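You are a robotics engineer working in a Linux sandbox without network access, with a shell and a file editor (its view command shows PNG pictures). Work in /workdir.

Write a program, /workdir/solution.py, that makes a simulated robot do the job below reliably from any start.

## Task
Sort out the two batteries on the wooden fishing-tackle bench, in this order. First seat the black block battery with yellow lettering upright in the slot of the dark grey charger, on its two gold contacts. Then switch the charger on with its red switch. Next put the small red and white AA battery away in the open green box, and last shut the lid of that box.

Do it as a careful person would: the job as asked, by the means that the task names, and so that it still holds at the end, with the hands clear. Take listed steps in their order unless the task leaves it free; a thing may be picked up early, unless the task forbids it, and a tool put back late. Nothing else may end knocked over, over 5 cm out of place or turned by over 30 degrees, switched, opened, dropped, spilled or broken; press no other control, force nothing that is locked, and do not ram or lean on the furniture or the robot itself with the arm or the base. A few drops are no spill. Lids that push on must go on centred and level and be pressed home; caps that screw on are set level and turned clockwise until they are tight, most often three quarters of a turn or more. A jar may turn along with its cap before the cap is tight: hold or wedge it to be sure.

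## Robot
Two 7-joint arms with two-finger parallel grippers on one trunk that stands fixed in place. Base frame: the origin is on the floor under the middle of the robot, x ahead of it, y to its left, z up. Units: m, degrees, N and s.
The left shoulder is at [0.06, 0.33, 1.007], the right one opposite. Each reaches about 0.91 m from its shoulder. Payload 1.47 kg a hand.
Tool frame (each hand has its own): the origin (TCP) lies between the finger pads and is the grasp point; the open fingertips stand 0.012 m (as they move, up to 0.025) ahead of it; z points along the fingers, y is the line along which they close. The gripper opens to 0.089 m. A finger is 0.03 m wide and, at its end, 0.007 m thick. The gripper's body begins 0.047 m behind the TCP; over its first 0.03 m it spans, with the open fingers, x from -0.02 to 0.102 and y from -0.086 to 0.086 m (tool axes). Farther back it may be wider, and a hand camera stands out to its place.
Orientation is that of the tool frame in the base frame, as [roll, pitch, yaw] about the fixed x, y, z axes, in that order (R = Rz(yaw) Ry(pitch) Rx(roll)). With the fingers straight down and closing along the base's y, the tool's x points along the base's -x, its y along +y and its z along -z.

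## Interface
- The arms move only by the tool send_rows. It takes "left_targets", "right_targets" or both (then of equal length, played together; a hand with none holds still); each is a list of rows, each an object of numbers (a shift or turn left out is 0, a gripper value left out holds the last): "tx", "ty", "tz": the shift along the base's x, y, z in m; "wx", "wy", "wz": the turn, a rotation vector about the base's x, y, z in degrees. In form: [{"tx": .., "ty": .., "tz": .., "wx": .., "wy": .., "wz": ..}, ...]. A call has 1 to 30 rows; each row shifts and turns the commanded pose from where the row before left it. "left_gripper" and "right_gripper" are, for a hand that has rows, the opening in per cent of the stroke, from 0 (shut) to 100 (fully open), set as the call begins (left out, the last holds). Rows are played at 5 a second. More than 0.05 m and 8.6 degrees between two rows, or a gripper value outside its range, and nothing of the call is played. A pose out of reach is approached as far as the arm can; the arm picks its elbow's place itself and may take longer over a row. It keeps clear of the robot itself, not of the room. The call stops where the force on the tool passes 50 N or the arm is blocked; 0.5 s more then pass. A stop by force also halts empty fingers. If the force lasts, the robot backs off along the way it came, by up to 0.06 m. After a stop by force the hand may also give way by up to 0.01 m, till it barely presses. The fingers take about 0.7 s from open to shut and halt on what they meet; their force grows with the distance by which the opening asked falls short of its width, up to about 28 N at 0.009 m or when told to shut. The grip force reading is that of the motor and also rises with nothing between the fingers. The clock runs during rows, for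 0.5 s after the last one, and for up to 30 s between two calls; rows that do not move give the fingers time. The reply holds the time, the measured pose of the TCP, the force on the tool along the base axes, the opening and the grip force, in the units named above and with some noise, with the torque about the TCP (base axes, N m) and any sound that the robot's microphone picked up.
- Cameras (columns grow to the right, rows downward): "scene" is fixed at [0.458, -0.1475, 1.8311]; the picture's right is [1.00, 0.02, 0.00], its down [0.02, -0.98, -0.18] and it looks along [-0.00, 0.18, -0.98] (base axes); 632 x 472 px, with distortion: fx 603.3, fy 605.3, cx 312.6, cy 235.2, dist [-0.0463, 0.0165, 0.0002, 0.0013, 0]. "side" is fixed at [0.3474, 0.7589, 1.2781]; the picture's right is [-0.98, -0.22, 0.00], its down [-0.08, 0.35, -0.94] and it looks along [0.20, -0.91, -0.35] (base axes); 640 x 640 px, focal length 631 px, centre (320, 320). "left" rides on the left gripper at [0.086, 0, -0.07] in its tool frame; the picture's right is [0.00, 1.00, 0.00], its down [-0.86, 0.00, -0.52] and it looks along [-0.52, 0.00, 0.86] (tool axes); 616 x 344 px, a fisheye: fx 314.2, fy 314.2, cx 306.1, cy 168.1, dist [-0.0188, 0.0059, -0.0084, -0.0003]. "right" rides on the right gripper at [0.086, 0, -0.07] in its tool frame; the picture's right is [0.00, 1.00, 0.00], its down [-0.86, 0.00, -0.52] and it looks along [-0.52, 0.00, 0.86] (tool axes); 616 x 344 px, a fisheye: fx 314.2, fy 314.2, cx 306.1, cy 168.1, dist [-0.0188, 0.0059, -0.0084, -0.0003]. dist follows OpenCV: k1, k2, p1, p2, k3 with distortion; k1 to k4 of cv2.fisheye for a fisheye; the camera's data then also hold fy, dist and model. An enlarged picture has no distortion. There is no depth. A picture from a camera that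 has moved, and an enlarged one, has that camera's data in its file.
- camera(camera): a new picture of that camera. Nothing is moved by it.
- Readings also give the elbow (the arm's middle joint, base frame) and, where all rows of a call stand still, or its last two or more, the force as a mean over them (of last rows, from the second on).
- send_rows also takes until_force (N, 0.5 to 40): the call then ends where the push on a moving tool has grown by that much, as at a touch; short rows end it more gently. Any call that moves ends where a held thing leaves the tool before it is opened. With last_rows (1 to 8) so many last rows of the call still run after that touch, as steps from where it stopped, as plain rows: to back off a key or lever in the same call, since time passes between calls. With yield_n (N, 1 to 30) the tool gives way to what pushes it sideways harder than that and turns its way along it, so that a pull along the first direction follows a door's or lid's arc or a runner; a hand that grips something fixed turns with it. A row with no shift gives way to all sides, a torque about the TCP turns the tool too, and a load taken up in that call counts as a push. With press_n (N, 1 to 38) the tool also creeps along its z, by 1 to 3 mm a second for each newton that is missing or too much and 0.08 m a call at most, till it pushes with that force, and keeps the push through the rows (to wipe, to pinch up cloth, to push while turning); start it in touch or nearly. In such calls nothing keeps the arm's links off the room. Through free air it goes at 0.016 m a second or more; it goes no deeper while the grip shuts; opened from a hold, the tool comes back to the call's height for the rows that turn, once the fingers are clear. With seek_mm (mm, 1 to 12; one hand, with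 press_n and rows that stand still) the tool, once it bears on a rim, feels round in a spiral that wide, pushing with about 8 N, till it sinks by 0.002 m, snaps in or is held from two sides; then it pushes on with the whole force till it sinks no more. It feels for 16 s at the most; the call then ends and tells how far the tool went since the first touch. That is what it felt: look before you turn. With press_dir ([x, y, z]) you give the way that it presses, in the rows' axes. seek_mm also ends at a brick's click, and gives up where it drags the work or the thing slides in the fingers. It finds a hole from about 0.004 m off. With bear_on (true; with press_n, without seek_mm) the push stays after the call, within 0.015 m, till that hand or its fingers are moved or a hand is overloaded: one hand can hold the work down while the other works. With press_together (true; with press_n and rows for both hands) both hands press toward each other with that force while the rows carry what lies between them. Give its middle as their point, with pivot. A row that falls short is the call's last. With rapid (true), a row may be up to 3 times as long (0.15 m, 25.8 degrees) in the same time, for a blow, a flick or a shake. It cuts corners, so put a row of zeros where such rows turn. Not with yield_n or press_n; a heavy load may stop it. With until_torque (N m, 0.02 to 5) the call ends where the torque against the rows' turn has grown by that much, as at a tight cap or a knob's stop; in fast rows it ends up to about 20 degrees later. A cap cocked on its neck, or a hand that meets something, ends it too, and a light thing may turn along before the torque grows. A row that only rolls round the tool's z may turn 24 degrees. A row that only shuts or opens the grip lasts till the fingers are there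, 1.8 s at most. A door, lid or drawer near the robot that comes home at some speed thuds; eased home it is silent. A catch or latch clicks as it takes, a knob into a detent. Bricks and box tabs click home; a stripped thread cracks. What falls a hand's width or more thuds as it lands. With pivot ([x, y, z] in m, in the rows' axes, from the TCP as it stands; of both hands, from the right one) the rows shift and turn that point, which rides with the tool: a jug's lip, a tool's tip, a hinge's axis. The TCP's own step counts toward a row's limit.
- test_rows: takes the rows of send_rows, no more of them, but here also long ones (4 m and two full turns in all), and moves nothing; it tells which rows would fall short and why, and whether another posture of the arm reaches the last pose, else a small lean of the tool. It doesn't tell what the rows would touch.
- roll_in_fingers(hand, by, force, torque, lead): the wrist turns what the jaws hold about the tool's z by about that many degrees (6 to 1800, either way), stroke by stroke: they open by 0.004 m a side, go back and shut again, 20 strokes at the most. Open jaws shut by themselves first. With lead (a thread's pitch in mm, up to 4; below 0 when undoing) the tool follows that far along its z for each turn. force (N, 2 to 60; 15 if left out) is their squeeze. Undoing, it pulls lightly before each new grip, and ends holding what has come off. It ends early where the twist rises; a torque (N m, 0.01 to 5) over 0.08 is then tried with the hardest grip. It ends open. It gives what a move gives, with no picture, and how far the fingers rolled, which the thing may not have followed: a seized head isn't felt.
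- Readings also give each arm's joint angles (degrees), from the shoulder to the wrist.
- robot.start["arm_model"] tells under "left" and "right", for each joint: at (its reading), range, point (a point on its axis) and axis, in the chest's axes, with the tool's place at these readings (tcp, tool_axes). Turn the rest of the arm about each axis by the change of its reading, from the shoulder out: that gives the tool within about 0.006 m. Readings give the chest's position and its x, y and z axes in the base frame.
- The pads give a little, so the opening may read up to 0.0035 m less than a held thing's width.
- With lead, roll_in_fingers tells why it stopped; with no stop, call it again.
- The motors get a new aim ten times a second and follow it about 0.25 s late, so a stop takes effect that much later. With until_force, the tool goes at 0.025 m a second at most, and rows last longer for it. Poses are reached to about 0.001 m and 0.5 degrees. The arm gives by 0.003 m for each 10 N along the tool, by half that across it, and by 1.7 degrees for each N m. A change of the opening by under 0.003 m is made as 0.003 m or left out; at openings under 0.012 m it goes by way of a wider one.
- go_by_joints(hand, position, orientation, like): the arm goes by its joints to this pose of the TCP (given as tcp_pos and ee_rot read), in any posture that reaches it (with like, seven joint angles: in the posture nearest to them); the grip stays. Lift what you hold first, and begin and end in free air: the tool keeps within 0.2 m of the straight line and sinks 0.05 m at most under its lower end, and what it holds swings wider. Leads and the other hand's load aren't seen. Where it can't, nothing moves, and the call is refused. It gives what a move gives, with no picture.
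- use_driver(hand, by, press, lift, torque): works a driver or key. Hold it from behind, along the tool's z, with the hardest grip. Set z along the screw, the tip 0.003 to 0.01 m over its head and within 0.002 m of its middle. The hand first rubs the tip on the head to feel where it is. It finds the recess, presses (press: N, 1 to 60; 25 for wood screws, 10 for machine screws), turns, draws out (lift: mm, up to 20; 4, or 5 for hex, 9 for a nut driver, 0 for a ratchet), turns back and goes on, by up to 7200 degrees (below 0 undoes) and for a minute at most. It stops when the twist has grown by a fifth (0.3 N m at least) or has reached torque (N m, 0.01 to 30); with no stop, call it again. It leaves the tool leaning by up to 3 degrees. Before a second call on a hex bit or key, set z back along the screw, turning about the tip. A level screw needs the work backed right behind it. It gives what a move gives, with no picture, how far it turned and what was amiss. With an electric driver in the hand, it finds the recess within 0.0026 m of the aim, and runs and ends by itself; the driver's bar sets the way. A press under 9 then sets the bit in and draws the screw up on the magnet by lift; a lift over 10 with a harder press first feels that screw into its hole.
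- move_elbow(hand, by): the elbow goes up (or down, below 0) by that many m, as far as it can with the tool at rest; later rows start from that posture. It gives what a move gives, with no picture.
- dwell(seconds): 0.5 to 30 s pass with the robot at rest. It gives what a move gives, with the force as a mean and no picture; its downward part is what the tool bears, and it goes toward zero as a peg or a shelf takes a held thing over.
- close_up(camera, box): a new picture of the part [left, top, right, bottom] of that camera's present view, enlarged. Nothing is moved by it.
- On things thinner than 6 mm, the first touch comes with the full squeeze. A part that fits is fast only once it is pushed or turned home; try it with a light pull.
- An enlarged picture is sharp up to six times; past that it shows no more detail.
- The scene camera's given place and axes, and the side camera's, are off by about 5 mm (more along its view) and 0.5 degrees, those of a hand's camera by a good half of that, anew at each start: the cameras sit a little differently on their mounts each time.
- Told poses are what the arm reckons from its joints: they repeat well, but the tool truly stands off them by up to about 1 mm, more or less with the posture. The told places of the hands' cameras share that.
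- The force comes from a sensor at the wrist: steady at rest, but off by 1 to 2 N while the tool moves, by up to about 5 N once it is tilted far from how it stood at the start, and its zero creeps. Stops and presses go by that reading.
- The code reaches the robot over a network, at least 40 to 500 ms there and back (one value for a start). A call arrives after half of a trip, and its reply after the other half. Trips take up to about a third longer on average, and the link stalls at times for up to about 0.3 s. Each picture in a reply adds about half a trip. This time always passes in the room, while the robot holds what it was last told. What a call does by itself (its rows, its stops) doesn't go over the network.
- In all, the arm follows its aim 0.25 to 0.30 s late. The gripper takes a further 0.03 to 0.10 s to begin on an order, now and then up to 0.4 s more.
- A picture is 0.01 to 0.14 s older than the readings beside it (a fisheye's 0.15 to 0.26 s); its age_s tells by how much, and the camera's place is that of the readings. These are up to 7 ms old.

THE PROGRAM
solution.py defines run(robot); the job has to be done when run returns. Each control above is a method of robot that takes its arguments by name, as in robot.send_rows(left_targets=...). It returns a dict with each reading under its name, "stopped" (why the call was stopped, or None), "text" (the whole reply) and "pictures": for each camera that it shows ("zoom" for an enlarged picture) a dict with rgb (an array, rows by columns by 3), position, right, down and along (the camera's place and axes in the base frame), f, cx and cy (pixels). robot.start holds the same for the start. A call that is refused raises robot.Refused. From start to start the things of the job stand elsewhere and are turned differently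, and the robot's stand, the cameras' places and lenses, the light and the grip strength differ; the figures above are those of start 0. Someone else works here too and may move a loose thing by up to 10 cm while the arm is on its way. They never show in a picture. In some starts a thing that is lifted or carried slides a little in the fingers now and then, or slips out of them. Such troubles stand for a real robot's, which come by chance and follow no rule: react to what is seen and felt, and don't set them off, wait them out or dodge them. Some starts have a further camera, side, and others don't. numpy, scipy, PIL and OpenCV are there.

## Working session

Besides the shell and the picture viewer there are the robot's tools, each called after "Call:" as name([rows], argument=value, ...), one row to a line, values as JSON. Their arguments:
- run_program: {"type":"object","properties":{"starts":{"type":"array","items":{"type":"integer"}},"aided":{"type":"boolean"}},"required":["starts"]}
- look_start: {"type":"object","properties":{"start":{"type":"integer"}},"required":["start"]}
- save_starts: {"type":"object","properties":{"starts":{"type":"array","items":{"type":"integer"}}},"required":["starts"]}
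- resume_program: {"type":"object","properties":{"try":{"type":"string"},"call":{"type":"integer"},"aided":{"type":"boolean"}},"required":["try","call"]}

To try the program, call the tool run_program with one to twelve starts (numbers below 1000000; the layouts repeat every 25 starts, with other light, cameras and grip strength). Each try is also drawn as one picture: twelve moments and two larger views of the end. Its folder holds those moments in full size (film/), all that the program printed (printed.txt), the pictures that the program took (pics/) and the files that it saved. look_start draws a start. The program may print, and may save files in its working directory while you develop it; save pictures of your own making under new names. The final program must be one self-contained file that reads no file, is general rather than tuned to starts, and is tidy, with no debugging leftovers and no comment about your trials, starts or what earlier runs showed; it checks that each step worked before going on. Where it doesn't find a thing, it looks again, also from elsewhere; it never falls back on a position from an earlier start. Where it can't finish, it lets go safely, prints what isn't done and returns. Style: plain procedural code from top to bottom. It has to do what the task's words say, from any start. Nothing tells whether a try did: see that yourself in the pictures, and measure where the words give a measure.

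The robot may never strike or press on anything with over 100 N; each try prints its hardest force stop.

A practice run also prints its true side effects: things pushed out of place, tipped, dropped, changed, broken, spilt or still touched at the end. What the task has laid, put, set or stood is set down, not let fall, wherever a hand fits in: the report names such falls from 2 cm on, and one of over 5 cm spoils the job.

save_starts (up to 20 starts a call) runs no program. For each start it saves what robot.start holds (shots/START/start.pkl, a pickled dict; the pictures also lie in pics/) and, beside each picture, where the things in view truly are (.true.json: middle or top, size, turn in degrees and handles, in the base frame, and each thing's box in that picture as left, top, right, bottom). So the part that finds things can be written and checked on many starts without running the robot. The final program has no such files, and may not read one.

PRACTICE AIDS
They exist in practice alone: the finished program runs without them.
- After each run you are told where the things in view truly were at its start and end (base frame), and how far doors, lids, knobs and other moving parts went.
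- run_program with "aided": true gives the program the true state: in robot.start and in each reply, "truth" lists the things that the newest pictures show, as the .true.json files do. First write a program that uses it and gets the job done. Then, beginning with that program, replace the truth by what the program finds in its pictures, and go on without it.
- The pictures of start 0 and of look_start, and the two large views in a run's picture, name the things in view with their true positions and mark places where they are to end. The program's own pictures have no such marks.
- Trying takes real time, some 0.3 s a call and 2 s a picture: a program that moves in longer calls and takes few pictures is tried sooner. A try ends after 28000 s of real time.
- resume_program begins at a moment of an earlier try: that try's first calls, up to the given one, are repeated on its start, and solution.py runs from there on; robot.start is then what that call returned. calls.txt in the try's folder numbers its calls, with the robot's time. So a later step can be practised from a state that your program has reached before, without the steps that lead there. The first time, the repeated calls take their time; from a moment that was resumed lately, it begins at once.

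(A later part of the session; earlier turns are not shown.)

Call:
run_program(starts=[6,7,8,9,10,11,12,16,23], aided=true)

```text
start 6: the program ran to its end; ended at 226 s after 90 calls; force stops 0; side effects: none; picture: runs/008_start6/film.png
truly, at the start (base frame, m): sounder battery middle [0.617, 0.166, 0.825], turned -176.0 degrees; battery charger bay top [0.77, 0.15, 0.832], turned -90.0 degrees; battery charger switch middle [0.708, 0.115, 0.835], turned to -10.0 degrees (shut -10.0, open 10.0); aa battery middle [0.487, 0.125, 0.807], turned 121.0 degrees; lure box middle [0.445, -0.066, 0.825], turned -173.0 degrees; lure box lid middle [0.454, -0.137, 0.92], turned to 100.0 degrees (shut 0.0, open 100.0); spoon lure middle [0.495, 0.297, 0.811], turned -90.0 degrees; spoon lure middle [0.499, 0.346, 0.811], turned -77.0 degrees; wobbler lure middle [0.513, 0.395, 0.816], turned -86.0 degrees; lure tray middle [0.51, 0.38, 0.812], turned -90.0 degrees; wobbler lure middle [0.503, 0.437, 0.816], turned -79.0 degrees; wobbler lure middle [0.504, 0.475, 0.816], turned -85.0 degrees; oil lantern middle [0.64, -0.38, 0.977], turned -90.0 degrees; battery charger middle [0.745, 0.15, 0.824], turned -90.0 degrees; oil lantern globe middle [0.638, -0.38, 0.929], slid to -0.0 (shut 0.0, open 0.04)
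truly, at the end (base frame, m): sounder battery middle [0.774, 0.15, 0.857], turned -90.0 degrees; battery charger bay top [0.77, 0.15, 0.832], turned -90.0 degrees; battery charger switch middle [0.708, 0.115, 0.835], turned to 10.0 degrees (shut -10.0, open 10.0); aa battery middle [0.437, -0.048, 0.815], turned 97.0 degrees; lure box middle [0.445, -0.066, 0.825], turned -173.0 degrees; lure box lid middle [0.445, -0.065, 0.857], turned to -0.0 degrees (shut 0.0, open 100.0); spoon lure middle [0.499, 0.346, 0.811], turned -77.0 degrees; wobbler lure middle [0.513, 0.395, 0.816], turned -86.0 degrees; wobbler lure middle [0.503, 0.437, 0.816], turned -79.0 degrees; spoon lure middle [0.495, 0.297, 0.811], turned -90.0 degrees; lure tray middle [0.51, 0.38, 0.812], turned -90.0 degrees; wobbler lure middle [0.504, 0.475, 0.816], turned -85.0 degrees; oil lantern middle [0.64, -0.38, 0.977], turned -90.0 degrees; oil lantern globe middle [0.638, -0.38, 0.929], slid to -0.0 (shut 0.0, open 0.04); oil lantern wick dial middle [0.571, -0.38, 0.832], turned to 0.0 degrees (shut 0.0, open 90.0)
truly, parts that move: battery charger switch turns from -10 (shut) to 10 (open) degrees: -10 at the start, -10 to 10 on the way, 10 at the end; lure box lid turns from 0 (shut) to 100 (open) degrees: 100 at the start, -0 to 100 on the way, -0 at the end; oil lantern globe slides from 0 (shut) to 40 (open) mm: -0 at the start, -0 to -0 on the way, -0 at the end; oil lantern wick dial turns from 0 (shut) to 90 (open) degrees: 0 at the start, 0 to 0 on the way, 0 at the end; tackle bench sixth drawer slides from 0 (shut) to 394 (open) mm: 0 at the start, 0 to 0 on the way, 0 at the end; dynamo lamp crank turns from 0 (shut) to 360 (open) degrees: 0 at the start, 0 to 0 on the way, 0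 at the end; dynamo lamp switch turns from -10 (shut) to 10 (open) degrees: -10 at the start, -10 to -10 on the way, -10 at the end; kitchen scale tare button slides from 0 (shut) to 2 (open) mm: -0 at the start, -0 to -0 on the way, -0 at the end
All done.
cpu 29

start 7: the program ran to its end; ended at 238 s after 93 calls; force stops 0; side effects: none; picture: runs/008_start7/film.png
truly, at the start (base frame, m): sounder battery middle [0.566, 0.071, 0.825], turned 57.0 degrees; battery charger bay top [0.77, 0.15, 0.832], turned -90.0 degrees; battery charger switch middle [0.708, 0.115, 0.835], turned to -10.0 degrees (shut -10.0, open 10.0); aa battery middle [0.646, 0.297, 0.807], turned 64.0 degrees; lure box middle [0.488, -0.137, 0.825], turned -134.0 degrees; lure box lid middle [0.54, -0.187, 0.92], turned to 100.0 degrees (shut 0.0, open 100.0); oil lantern middle [0.64, -0.38, 0.977], turned -90.0 degrees; spoon lure middle [0.495, 0.297, 0.811], turned -90.0 degrees; oil lantern globe middle [0.638, -0.38, 0.929], slid to -0.0 (shut 0.0, open 0.04); spoon lure middle [0.499, 0.346, 0.811], turned -77.0 degrees; oil lantern wick dial middle [0.571, -0.38, 0.832], turned to 0.0 degrees (shut 0.0, open 90.0)
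truly, at the end (base frame, m): sounder battery middle [0.772, 0.149, 0.857], turned 90.0 degrees; battery charger bay top [0.77, 0.15, 0.832], turned -90.0 degrees; battery charger switch middle [0.708, 0.115, 0.835], turned to 10.0 degrees (shut -10.0, open 10.0); aa battery middle [0.473, -0.117, 0.815], turned 152.0 degrees; lure box middle [0.489, -0.137, 0.825], turned -134.0 degrees; lure box lid middle [0.488, -0.136, 0.857], turned to -0.0 degrees (shut 0.0, open 100.0); spoon lure middle [0.499, 0.346, 0.811], turned -77.0 degrees; wobbler lure middle [0.513, 0.395, 0.816], turned -86.0 degrees; wobbler lure middle [0.503, 0.437, 0.816], turned -79.0 degrees; spoon lure middle [0.495, 0.297, 0.811], turned -90.0 degrees; lure tray middle [0.51, 0.38, 0.812], turned -90.0 degrees; wobbler lure middle [0.504, 0.475, 0.816], turned -85.0 degrees; oil lantern middle [0.64, -0.38, 0.977], turned -90.0 degrees; oil lantern globe middle [0.638, -0.38, 0.929], slid to -0.0 (shut 0.0, open 0.04); oil lantern wick dial middle [0.571, -0.38, 0.832], turned to 0.0 degrees (shut 0.0, open 90.0)
truly, parts that move: battery charger switch turns from -10 (shut) to 10 (open) degrees: -10 at the start, -10 to 10 on the way, 10 at the end; lure box lid turns from 0 (shut) to 100 (open) degrees: 100 at the start, -0 to 100 on the way, -0 at the end; oil lantern globe slides from 0 (shut) to 40 (open) mm: -0 at the start, -0 to -0 on the way, -0 at the end; oil lantern wick dial turns from 0 (shut) to 90 (open) degrees: 0 at the start, 0 to 0 on the way, 0 at the end; kitchen scale tare button slides from 0 (shut) to 2 (open) mm: -0 at the start, -0 to -0 on the way, -0 at the end; dynamo lamp crank turns from 0 (shut) to 360 (open) degrees: 0 at the start, 0 to 0 on the way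, 0 at the end; dynamo lamp switch turns from -10 (shut) to 10 (open) degrees: -10 at the start, -10 to -10 on the way, -10 at the end
All done.
cpu 28

start 8: the program crashed; ended at 259 s after 94 calls; force stops 0; side effects: none; picture: runs/008_start8/film.png
truly, at the start (base frame, m): sounder battery middle [0.514, -0.109, 0.825], turned -141.0 degrees; battery charger bay top [0.77, 0.15, 0.832], turned -90.0 degrees; battery charger switch middle [0.708, 0.115, 0.835], turned to -10.0 degrees (shut -10.0, open 10.0); aa battery middle [0.405, 0.182, 0.807], turned 57.0 degrees; lure box middle [0.639, -0.046, 0.825], turned -3.0 degrees; lure box lid middle [0.642, 0.026, 0.92], turned to 100.0 degrees (shut 0.0, open 100.0); spoon lure middle [0.495, 0.297, 0.811], turned -90.0 degrees; spoon lure middle [0.499, 0.346, 0.811], turned -77.0 degrees; oil lantern middle [0.64, -0.38, 0.977], turned -90.0 degrees; lure tray middle [0.51, 0.38, 0.812], turned -90.0 degrees; wobbler lure middle [0.513, 0.395, 0.816], turned -86.0 degrees; oil lantern globe middle [0.638, -0.38, 0.929], slid to -0.0 (shut 0.0, open 0.04); oil lantern wick dial middle [0.571, -0.38, 0.832], turned to 0.0 degrees (shut 0.0, open 90.0); wobbler lure middle [0.503, 0.437, 0.816], turned -79.0 degrees; wobbler lure middle [0.504, 0.475, 0.816], turned -85.0 degrees
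truly, at the end (base frame, m): sounder battery middle [0.771, 0.149, 0.857], turned -90.0 degrees; battery charger bay top [0.77, 0.15, 0.832], turned -90.0 degrees; battery charger switch middle [0.708, 0.115, 0.835], turned to 10.0 degrees (shut -10.0, open 10.0); aa battery middle [0.636, -0.063, 0.815], turned -93.0 degrees; lure box middle [0.639, -0.045, 0.825], turned -3.0 degrees; lure box lid middle [0.639, -0.046, 0.857], turned to -0.0 degrees (shut 0.0, open 100.0); kitchen scale tare button middle [0.744, -0.235, 0.819], slid to -0.0 (shut 0.0, open 0.002); kitchen scale middle [0.83, -0.18, 0.809], turned -90.0 degrees; battery charger middle [0.745, 0.15, 0.824], turned -90.0 degrees; oil lantern globe middle [0.638, -0.38, 0.929], slid to -0.0 (shut 0.0, open 0.04); oil lantern middle [0.64, -0.38, 0.977], turned -90.0 degrees; oil lantern wick dial middle [0.571, -0.38, 0.832], turned to 0.0 degrees (shut 0.0, open 90.0); tackle bench sixth drawer middle [0.61, 0.125, 0.664], slid to 0.0 (shut 0.0, open 0.394); battery charger cord middle [0.921, 0.102, 0.817]; tackle bench seventh drawer middle [0.607, -0.322, 0.655], slid to 0.0 (shut 0.0, open 0.394); battery charger plug middle [0.987, 0.05, 0.92], turned -90.0 degrees
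truly, parts that move: battery charger switch turns from -10 (shut) to 10 (open) degrees: -10 at the start, -10 to 10 on the way, 10 at the end; lure box lid turns from 0 (shut) to 100 (open) degrees: 100 at the start, -0 to 100 on the way, -0 at the end; oil lantern globe slides from 0 (shut) to 40 (open) mm: -0 at the start, -0 to -0 on the way, -0 at the end; oil lantern wick dial turns from 0 (shut) to 90 (open) degrees: 0 at the start, 0 to 0 on the way, 0 at the end; kitchen scale tare button slides from 0 (shut) to 2 (open) mm: -0 at the start, -0 to -0 on the way, -0 at the end; tackle bench seventh drawer slides from 0 (shut) to 394 (open) mm: 0 at the start, 0 to 0 on the way, 0 at the end; tackle bench sixth drawer slides from 0 (shut) to 394 (open) mm: 0 at the start, 0 to 0 on the way, 0 at the end; tackle bench eighth drawer slides from 0 (shut) to 394 (open) mm: 0 at the start, 0 to 0 on the way, 0 at the end
shut_lid: the lid does not go home

Traceback (most recent call last):
  File "solution.py", line 1252, in run
    try: _run2(robot)
         ~~~~~^^^^^^^
  File "solution.py", line 1247, in run
    np.set_printoptions(suppress=True,linewidth=200); _run(robot); print('cpu %.0f'%(_tm.process_time()-_D['t0']))
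                                                      ~~~~^^^^^^^
  File "solution.py", line 1172, in run
    step(job)
    ~~~~^^^^^
  File "solution.py", line 1145, in shut_lid
    move(job, hand, box @ arc[1:], 0.006, touch=12)
    ~~~~^^^^^^^^^^^^^^^^^^^^^^^^^^^^^^^^^^^^^^^^^^^
  File "solution.py", line 731, in move
    rows = rows_through(np.array([start, *interpolate(job, hand, [start, *poses], step)])) + still(2)
                                          ~~~~~~~~~~~^^^^^^^^^^^^^^^^^^^^^^^^^^^^^^^^^^
  File "solution.py", line 399, in interpolate
    return from_coordinates(between)
  File "solution.py", line 390, in from_coordinates
    return frame(c[..., :3], lean) @ frame(turn=turn) @ DOWN
           ~~~~~^^^^^^^^^^^^^^^^^^
  File "solution.py", line 33, in frame
    pose[..., :3, :3] = rotation.reshape(position.shape[:-1] + (3, 3))
                        ~~~~~~~~~~~~~~~~^^^^^^^^^^^^^^^^^^^^^^^^^^^^^^
ValueError: cannot reshape array of size 0 into shape (3,3)

start 9: the program ran to its end; ended at 274 s after 113 calls; force stops 0; side effects: none; picture: runs/008_start9/film.png
truly, at the start (base frame, m): sounder battery middle [0.606, 0.148, 0.825], turned 23.0 degrees; battery charger bay top [0.77, 0.15, 0.832], turned -90.0 degrees; battery charger switch middle [0.708, 0.115, 0.835], turned to -10.0 degrees (shut -10.0, open 10.0); aa battery middle [0.461, 0.19, 0.807], turned -165.0 degrees; lure box middle [0.487, -0.094, 0.825], turned 7.0 degrees; lure box lid middle [0.478, -0.023, 0.92], turned to 100.0 degrees (shut 0.0, open 100.0); spoon lure middle [0.495, 0.297, 0.811], turned -90.0 degrees; spoon lure middle [0.499, 0.346, 0.811], turned -77.0 degrees; lure tray middle [0.51, 0.38, 0.812], turned -90.0 degrees; wobbler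 lure middle [0.513, 0.395, 0.816], turned -86.0 degrees; oil lantern middle [0.64, -0.38, 0.977], turned -90.0 degrees; wobbler lure middle [0.503, 0.437, 0.816], turned -79.0 degrees; oil lantern globe middle [0.638, -0.38, 0.929], slid to -0.0 (shut 0.0, open 0.04)
truly, at the end (base frame, m): sounder battery middle [0.773, 0.147, 0.857], turned 90.0 degrees; battery charger bay top [0.77, 0.15, 0.832], turned -90.0 degrees; battery charger switch middle [0.708, 0.115, 0.835], turned to 10.0 degrees (shut -10.0, open 10.0); aa battery middle [0.484, -0.111, 0.815], turned 97.0 degrees; lure box middle [0.487, -0.093, 0.825], turned 7.0 degrees; lure box lid middle [0.487, -0.094, 0.857], turned to -0.0 degrees (shut 0.0, open 100.0); spoon lure middle [0.499, 0.346, 0.811], turned -77.0 degrees; wobbler lure middle [0.513, 0.395, 0.816], turned -86.0 degrees; wobbler lure middle [0.503, 0.437, 0.816], turned -79.0 degrees; spoon lure middle [0.495, 0.297, 0.811], turned -90.0 degrees; lure tray middle [0.51, 0.38, 0.812], turned -90.0 degrees; wobbler lure middle [0.504, 0.475, 0.816], turned -85.0 degrees; oil lantern middle [0.64, -0.38, 0.977], turned -90.0 degrees; oil lantern globe middle [0.638, -0.38, 0.929], slid to -0.0 (shut 0.0, open 0.04); oil lantern wick dial middle [0.571, -0.38, 0.832], turned to 0.0 degrees (shut 0.0, open 90.0)
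truly, parts that move: battery charger switch turns from -10 (shut) to 10 (open) degrees: -10 at the start, -10 to 10 on the way, 10 at the end; lure box lid turns from 0 (shut) to 100 (open) degrees: 100 at the start, -0 to 100 on the way, -0 at the end; oil lantern globe slides from 0 (shut) to 40 (open) mm: -0 at the start, -0 to -0 on the way, -0 at the end; oil lantern wick dial turns from 0 (shut) to 90 (open) degrees: 0 at the start, 0 to 0 on the way, 0 at the end; tackle bench sixth drawer slides from 0 (shut) to 394 (open) mm: 0 at the start, 0 to 0 on the way, 0 at the end; dynamo lamp crank turns from 0 (shut) to 360 (open) degrees: 0 at the start, 0 to 0 on the way, 0 at the end; dynamo lamp switch turns from -10 (shut) to 10 (open) degrees: -10 at the start, -10 to -10 on the way, -10 at the end; kitchen scale tare button slides from 0 (shut) to 2 (open) mm: -0 at the start, -0 to -0 on the way, -0 at the end
seat_block: the left hand was held up: stopped in row 13 (left hand): the held thing left the tool; the comman
seat_block: the block is not where it was
All done.
cpu 39

start 10: the program ran to its end; ended at 283 s after 109 calls; force stops 0; side effects: none; picture: runs/008_start10/film.png
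truly, at the start (base frame, m): sounder battery middle [0.592, 0.002, 0.825], turned -119.0 degrees; battery charger bay top [0.77, 0.15, 0.832], turned -90.0 degrees; battery charger switch middle [0.708, 0.115, 0.835], turned to -10.0 degrees (shut -10.0, open 10.0); aa battery middle [0.58, 0.181, 0.807], turned -152.0 degrees; lure box middle [0.572, -0.216, 0.825], turned -7.0 degrees; lure box lid middle [0.581, -0.145, 0.92], turned to 100.0 degrees (shut 0.0, open 100.0); oil lantern middle [0.64, -0.38, 0.977], turned -90.0 degrees; oil lantern globe middle [0.638, -0.38, 0.929], slid to -0.0 (shut 0.0, open 0.04); oil lantern wick dial middle [0.571, -0.38, 0.832], turned to 0.0 degrees (shut 0.0, open 90.0); spoon lure middle [0.495, 0.297, 0.811], turned -90.0 degrees; spoon lure middle [0.499, 0.346, 0.811], turned -77.0 degrees
truly, at the end (base frame, m): sounder battery middle [0.771, 0.149, 0.857], turned -90.0 degrees; battery charger bay top [0.77, 0.15, 0.832], turned -90.0 degrees; battery charger switch middle [0.708, 0.115, 0.835], turned to 10.0 degrees (shut -10.0, open 10.0); aa battery middle [0.563, -0.218, 0.815], turned -146.0 degrees; lure box middle [0.572, -0.215, 0.825], turned -8.0 degrees; lure box lid middle [0.572, -0.216, 0.857], turned to -0.0 degrees (shut 0.0, open 100.0); spoon lure middle [0.499, 0.346, 0.811], turned -77.0 degrees; wobbler lure middle [0.513, 0.395, 0.816], turned -86.0 degrees; wobbler lure middle [0.503, 0.437, 0.816], turned -79.0 degrees; spoon lure middle [0.495, 0.297, 0.811], turned -90.0 degrees; lure tray middle [0.51, 0.38, 0.812], turned -90.0 degrees; wobbler lure middle [0.504, 0.475, 0.816], turned -85.0 degrees; oil lantern middle [0.64, -0.38, 0.977], turned -90.0 degrees; oil lantern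 globe middle [0.638, -0.38, 0.929], slid to -0.0 (shut 0.0, open 0.04); oil lantern wick dial middle [0.571, -0.38, 0.832], turned to 0.0 degrees (shut 0.0, open 90.0)
truly, parts that move: battery charger switch turns from -10 (shut) to 10 (open) degrees: -10 at the start, -10 to 10 on the way, 10 at the end; lure box lid turns from 0 (shut) to 100 (open) degrees: 100 at the start, -0 to 100 on the way, -0 at the end; oil lantern globe slides from 0 (shut) to 40 (open) mm: -0 at the start, -0 to -0 on the way, -0 at the end; oil lantern wick dial turns from 0 (shut) to 90 (open) degrees: 0 at the start, 0 to 0 on the way, 0 at the end; tackle bench sixth drawer slides from 0 (shut) to 394 (open) mm: 0 at the start, 0 to 0 on the way, 0 at the end; kitchen scale tare button slides from 0 (shut) to 2 (open) mm: -0 at the start, -0 to -0 on the way, -0 at the end; tackle bench seventh drawer slides from 0 (shut) to 394 (open) mm: 0 at the start, 0 to 0 on the way, 0 at the end; dynamo lamp crank turns from 0 (shut) to 360 (open) degrees: 0 at the start, 0 to 0 on the way, 0 at the end
seat_block: the left hand was held up: stopped in row 8 (left hand): the held thing left the tool; the command
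All done.
cpu 34

start 11: the program ran to its end; ended at 263 s after 88 calls; force stops 0; side effects: none; picture: runs/008_start11/film.png
truly, at the start (base frame, m): sounder battery middle [0.484, -0.142, 0.825], turned 168.0 degrees; battery charger bay top [0.77, 0.15, 0.832], turned -90.0 degrees; battery charger switch middle [0.708, 0.115, 0.835], turned to -10.0 degrees (shut -10.0, open 10.0); aa battery middle [0.544, 0.108, 0.807], turned 161.0 degrees; lure box middle [0.603, -0.046, 0.825], turned 175.0 degrees; lure box lid middle [0.597, -0.117, 0.92], turned to 100.0 degrees (shut 0.0, open 100.0); oil lantern middle [0.64, -0.38, 0.977], turned -90.0 degrees; oil lantern globe middle [0.638, -0.38, 0.929], slid to -0.0 (shut 0.0, open 0.04); oil lantern wick dial middle [0.571, -0.38, 0.832], turned to 0.0 degrees (shut 0.0, open 90.0); spoon lure middle [0.495, 0.297, 0.811], turned -90.0 degrees; spoon lure middle [0.499, 0.346, 0.811], turned -77.0 degrees; wobbler lure middle [0.513, 0.395, 0.816], turned -86.0 degrees; lure tray middle [0.51, 0.38, 0.812], turned -90.0 degrees; kitchen scale tare button middle [0.744, -0.235, 0.819], slid to -0.0 (shut 0.0, open 0.002); wobbler lure middle [0.503, 0.437, 0.816], turned -79.0 degrees
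truly, at the end (base frame, m): sounder battery middle [0.771, 0.148, 0.857], turned 90.0 degrees; battery charger bay top [0.77, 0.15, 0.832], turned -90.0 degrees; battery charger switch middle [0.708, 0.115, 0.835], turned to 10.0 degrees (shut -10.0, open 10.0); aa battery middle [0.605, -0.029, 0.815], turned -94.0 degrees; lure box middle [0.603, -0.047, 0.825], turned 176.0 degrees; lure box lid middle [0.603, -0.046, 0.857], turned to -0.0 degrees (shut 0.0, open 100.0); spoon lure middle [0.499, 0.346, 0.811], turned -77.0 degrees; wobbler lure middle [0.513, 0.395, 0.816], turned -86.0 degrees; wobbler lure middle [0.503, 0.437, 0.816], turned -79.0 degrees; spoon lure middle [0.495, 0.297, 0.811], turned -90.0 degrees; lure tray middle [0.51, 0.38, 0.812], turned -90.0 degrees; wobbler lure middle [0.504, 0.475, 0.816], turned -85.0 degrees; oil lantern middle [0.64, -0.38, 0.977], turned -90.0 degrees; oil lantern globe middle [0.638, -0.38, 0.929], slid to -0.0 (shut 0.0, open 0.04); oil lantern wick dial middle [0.571, -0.38, 0.832], turned to 0.0 degrees (shut 0.0, open 90.0)
truly, parts that move: battery charger switch turns from -10 (shut) to 10 (open) degrees: -10 at the start, -10 to 10 on the way, 10 at the end; lure box lid turns from 0 (shut) to 100 (open) degrees: 100 at the start, -0 to 100 on the way, -0 at the end; oil lantern globe slides from 0 (shut) to 40 (open) mm: -0 at the start, -0 to -0 on the way, -0 at the end; oil lantern wick dial turns from 0 (shut) to 90 (open) degrees: 0 at the start, 0 to 0 on the way, 0 at the end; kitchen scale tare button slides from 0 (shut) to 2 (open) mm: -0 at the start, -0 to -0 on the way, -0 at the end; tackle bench sixth drawer slides from 0 (shut) to 394 (open) mm: 0 at the start, 0 to 0 on the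 way, 0 at the end; tackle bench eighth drawer slides from 0 (shut) to 394 (open) mm: 0 at the start, 0 to 0 on the way, 0 at the end; dynamo lamp crank turns from 0 (shut) to 360 (open) degrees: 0 at the start, 0 to 0 on the way, 0 at the end
All done.
cpu 27

start 12: the program ran to its end; ended at 226 s after 92 calls; force stops 0; side effects: none; picture: runs/008_start12/film.png
truly, at the start (base frame, m): sounder battery middle [0.738, -0.04, 0.825], turned -145.0 degrees; battery charger bay top [0.77, 0.1, 0.832], turned -90.0 degrees; battery charger switch middle [0.708, 0.065, 0.835], turned to -10.0 degrees (shut -10.0, open 10.0); aa battery middle [0.668, 0.252, 0.807], turned 166.0 degrees; lure box middle [0.552, -0.17, 0.825], turned 102.0 degrees; lure box lid middle [0.482, -0.185, 0.92], turned to 100.0 degrees (shut 0.0, open 100.0); spoon lure middle [0.495, 0.247, 0.811], turned -90.0 degrees; spoon lure middle [0.499, 0.296, 0.811], turned -77.0 degrees; oil lantern middle [0.64, -0.43, 0.977], turned -90.0 degrees; oil lantern globe middle [0.638, -0.43, 0.929], slid to -0.0 (shut 0.0, open 0.04); wobbler lure middle [0.513, 0.345, 0.816], turned -86.0 degrees; lure tray middle [0.51, 0.33, 0.812], turned -90.0 degrees
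truly, at the end (base frame, m): sounder battery middle [0.772, 0.1, 0.857], turned -90.0 degrees; battery charger bay top [0.77, 0.1, 0.832], turned -90.0 degrees; battery charger switch middle [0.708, 0.065, 0.835], turned to 10.0 degrees (shut -10.0, open 10.0); aa battery middle [0.549, -0.166, 0.815], turned -121.0 degrees; lure box middle [0.552, -0.17, 0.825], turned 102.0 degrees; lure box lid middle [0.553, -0.17, 0.857], turned to -0.0 degrees (shut 0.0, open 100.0); wobbler lure middle [0.503, 0.387, 0.816], turned -79.0 degrees; wobbler lure middle [0.513, 0.345, 0.816], turned -86.0 degrees; wobbler lure middle [0.504, 0.425, 0.816], turned -85.0 degrees; spoon lure middle [0.499, 0.296, 0.811], turned -77.0 degrees; lure tray middle [0.51, 0.33, 0.812], turned -90.0 degrees; spoon lure middle [0.495, 0.247, 0.811], turned -90.0 degrees; oil lantern middle [0.64, -0.43, 0.977], turned -90.0 degrees; oil lantern globe middle [0.638, -0.43, 0.929], slid to -0.0 (shut 0.0, open 0.04); oil lantern wick dial middle [0.571, -0.43, 0.832], turned to 0.0 degrees (shut 0.0, open 90.0)
truly, parts that move: battery charger switch turns from -10 (shut) to 10 (open) degrees: -10 at the start, -10 to 10 on the way, 10 at the end; lure box lid turns from 0 (shut) to 100 (open) degrees: 100 at the start, -0 to 100 on the way, -0 at the end; oil lantern globe slides from 0 (shut) to 40 (open) mm: -0 at the start, -0 to -0 on the way, -0 at the end; oil lantern wick dial turns from 0 (shut) to 90 (open) degrees: 0 at the start, 0 to 0 on the way, 0 at the end; kitchen scale tare button slides from 0 (shut) to 2 (open) mm: -0 at the start, -0 to -0 on the way, -0 at the end; tackle bench sixth drawer slides from 0 (shut) to 394 (open) mm: 0 at the start, 0 to 0 on the way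, 0 at the end; dynamo lamp crank turns from 0 (shut) to 360 (open) degrees: 0 at the start, 0 to 0 on the way, 0 at the end; tackle bench seventh drawer slides from 0 (shut) to 394 (open) mm: 0 at the start, 0 to 0 on the way, 0 at the end
All done.
cpu 26

start 16: the program ran to its end; ended at 372 s after 132 calls; force stops 0; side effects: none; picture: runs/008_start16/film.png
truly, at the start (base frame, m): sounder battery middle [0.584, -0.185, 0.825], turned -102.0 degrees; battery charger bay top [0.77, 0.1, 0.832], turned -90.0 degrees; battery charger switch middle [0.708, 0.065, 0.835], turned to -10.0 degrees (shut -10.0, open 10.0); aa battery middle [0.639, 0.183, 0.807], turned -155.0 degrees; lure box middle [0.459, -0.165, 0.825], turned -113.0 degrees; lure box lid middle [0.525, -0.193, 0.92], turned to 100.0 degrees (shut 0.0, open 100.0); spoon lure middle [0.495, 0.247, 0.811], turned -90.0 degrees; spoon lure middle [0.499, 0.296, 0.811], turned -77.0 degrees; wobbler lure middle [0.513, 0.345, 0.816], turned -86.0 degrees; lure tray middle [0.51, 0.33, 0.812], turned -90.0 degrees; wobbler lure middle [0.503, 0.387, 0.816], turned -79.0 degrees; oil lantern middle [0.64, -0.43, 0.977], turned -90.0 degrees
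truly, at the end (base frame, m): sounder battery middle [0.771, 0.101, 0.857], turned 90.0 degrees; battery charger bay top [0.77, 0.1, 0.832], turned -90.0 degrees; battery charger switch middle [0.708, 0.065, 0.835], turned to 10.0 degrees (shut -10.0, open 10.0); aa battery middle [0.44, -0.155, 0.815], turned 158.0 degrees; lure box middle [0.46, -0.165, 0.825], turned -113.0 degrees; lure box lid middle [0.459, -0.165, 0.857], turned to -0.0 degrees (shut 0.0, open 100.0); wobbler lure middle [0.503, 0.387, 0.816], turned -79.0 degrees; wobbler lure middle [0.513, 0.345, 0.816], turned -86.0 degrees; wobbler lure middle [0.504, 0.425, 0.816], turned -85.0 degrees; spoon lure middle [0.499, 0.296, 0.811], turned -77.0 degrees; lure tray middle [0.51, 0.33, 0.812], turned -90.0 degrees; spoon lure middle [0.495, 0.247, 0.811], turned -90.0 degrees; oil lantern middle [0.64, -0.43, 0.977], turned -90.0 degrees; oil lantern globe middle [0.638, -0.43, 0.929], slid to -0.0 (shut 0.0, open 0.04); oil lantern wick dial middle [0.571, -0.43, 0.832], turned to 0.0 degrees (shut 0.0, open 90.0)
truly, parts that move: battery charger switch turns from -10 (shut) to 10 (open) degrees: -10 at the start, -10 to 10 on the way, 10 at the end; lure box lid turns from 0 (shut) to 100 (open) degrees: 100 at the start, -0 to 100 on the way, -0 at the end; oil lantern globe slides from 0 (shut) to 40 (open) mm: -0 at the start, -0 to -0 on the way, -0 at the end; oil lantern wick dial turns from 0 (shut) to 90 (open) degrees: 0 at the start, 0 to 0 on the way, 0 at the end; kitchen scale tare button slides from 0 (shut) to 2 (open) mm: -0 at the start, -0 to -0 on the way, -0 at the end; dynamo lamp crank turns from 0 (shut) to 360 (open) degrees: 0 at the start, 0 to 0 on the way, 0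 at the end; dynamo lamp switch turns from -10 (shut) to 10 (open) degrees: -10 at the start, -10 to -10 on the way, -10 at the end; tackle bench seventh drawer slides from 0 (shut) to 394 (open) mm: 0 at the start, 0 to 0 on the way, 0 at the end
stow_cell: the box is not where it was
All done.
cpu 78

start 23: the program ran to its end; ended at 358 s after 153 calls; force stops 0; side effects: none; picture: runs/008_start23/film.png
truly, at the start (base frame, m): sounder battery middle [0.486, -0.089, 0.825], turned -9.0 degrees; battery charger bay top [0.77, 0.15, 0.832], turned -90.0 degrees; battery charger switch middle [0.708, 0.115, 0.835], turned to -10.0 degrees (shut -10.0, open 10.0); aa battery middle [0.628, 0.167, 0.807], turned 72.0 degrees; lure box middle [0.497, -0.211, 0.825], turned -9.0 degrees; lure box lid middle [0.508, -0.14, 0.92], turned to 100.0 degrees (shut 0.0, open 100.0); oil lantern middle [0.64, -0.38, 0.977], turned -90.0 degrees; oil lantern globe middle [0.638, -0.38, 0.929], slid to -0.0 (shut 0.0, open 0.04); oil lantern wick dial middle [0.571, -0.38, 0.832], turned to 0.0 degrees (shut 0.0, open 90.0); spoon lure middle [0.495, 0.297, 0.811], turned -90.0 degrees; spoon lure middle [0.499, 0.346, 0.811], turned -77.0 degrees; lure tray middle [0.51, 0.38, 0.812], turned -90.0 degrees; kitchen scale tare button middle [0.744, -0.235, 0.819], slid to -0.0 (shut 0.0, open 0.002); wobbler lure middle [0.513, 0.395, 0.816], turned -86.0 degrees
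truly, at the end (base frame, m): sounder battery middle [0.571, 0.061, 0.825], turned 87.0 degrees; battery charger bay top [0.77, 0.15, 0.832], turned -90.0 degrees; battery charger switch middle [0.708, 0.115, 0.835], turned to -10.0 degrees (shut -10.0, open 10.0); aa battery middle [0.628, 0.167, 0.807], turned 72.0 degrees; lure box middle [0.453, -0.282, 0.825], turned -17.0 degrees; lure box lid middle [0.474, -0.213, 0.92], turned to 100.0 degrees (shut 0.0, open 100.0); battery charger middle [0.745, 0.15, 0.824], turned -90.0 degrees; tackle bench sixth drawer middle [0.61, 0.125, 0.664], slid to 0.0 (shut 0.0, open 0.394); spoon lure middle [0.495, 0.297, 0.811], turned -90.0 degrees; spoon lure middle [0.499, 0.346, 0.811], turned -77.0 degrees; lure tray middle [0.51, 0.38, 0.812], turned -90.0 degrees; wobbler lure middle [0.513, 0.395, 0.816], turned -86.0 degrees; battery charger cord middle [0.921, 0.102, 0.817]; wobbler lure middle [0.503, 0.437, 0.816], turned -79.0 degrees; dynamo lamp crank middle [0.8, 0.409, 0.844], turned to 0.0 degrees (shut 0.0, open 360.0); kitchen scale middle [0.83, -0.18, 0.809], turned -90.0 degrees
truly, parts that move: battery charger switch turns from -10 (shut) to 10 (open) degrees: -10 at the start, -10 to -10 on the way, -10 at the end; lure box lid turns from 0 (shut) to 100 (open) degrees: 100 at the start, 100 to 100 on the way, 100 at the end; oil lantern globe slides from 0 (shut) to 40 (open) mm: -0 at the start, -0 to -0 on the way, -0 at the end; oil lantern wick dial turns from 0 (shut) to 90 (open) degrees: 0 at the start, 0 to 0 on the way, 0 at the end; kitchen scale tare button slides from 0 (shut) to 2 (open) mm: -0 at the start, -0 to -0 on the way, -0 at the end; tackle bench sixth drawer slides from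 0 (shut) to 394 (open) mm: 0 at the start, 0 to 0 on the way, 0 at the end; tackle bench seventh drawer slides from 0 (shut) to 394 (open) mm: 0 at the start, 0 to 0 on the way, 0 at the end; dynamo lamp crank turns from 0 (shut) to 360 (open) degrees: 0 at the start, 0 to 0 on the way, 0 at the end
seat_block: the block is not between the fingers
seat_block: the block is not between the fingers
seat_block: the left hand was held up: stopped in row 15 (left hand): the held thing left the tool; the comman
seat_block: the block came to rest on the slot's rim
seat_block: the block came to rest on the slot's rim
seat_block: the block came to rest on the slot's rim
seat_block: the block came to rest on the slot's rim
seat_block: the left hand was held up: stopped in row 7 (left hand): the held thing left the tool; the command
not done: seat_block
cpu 62
```

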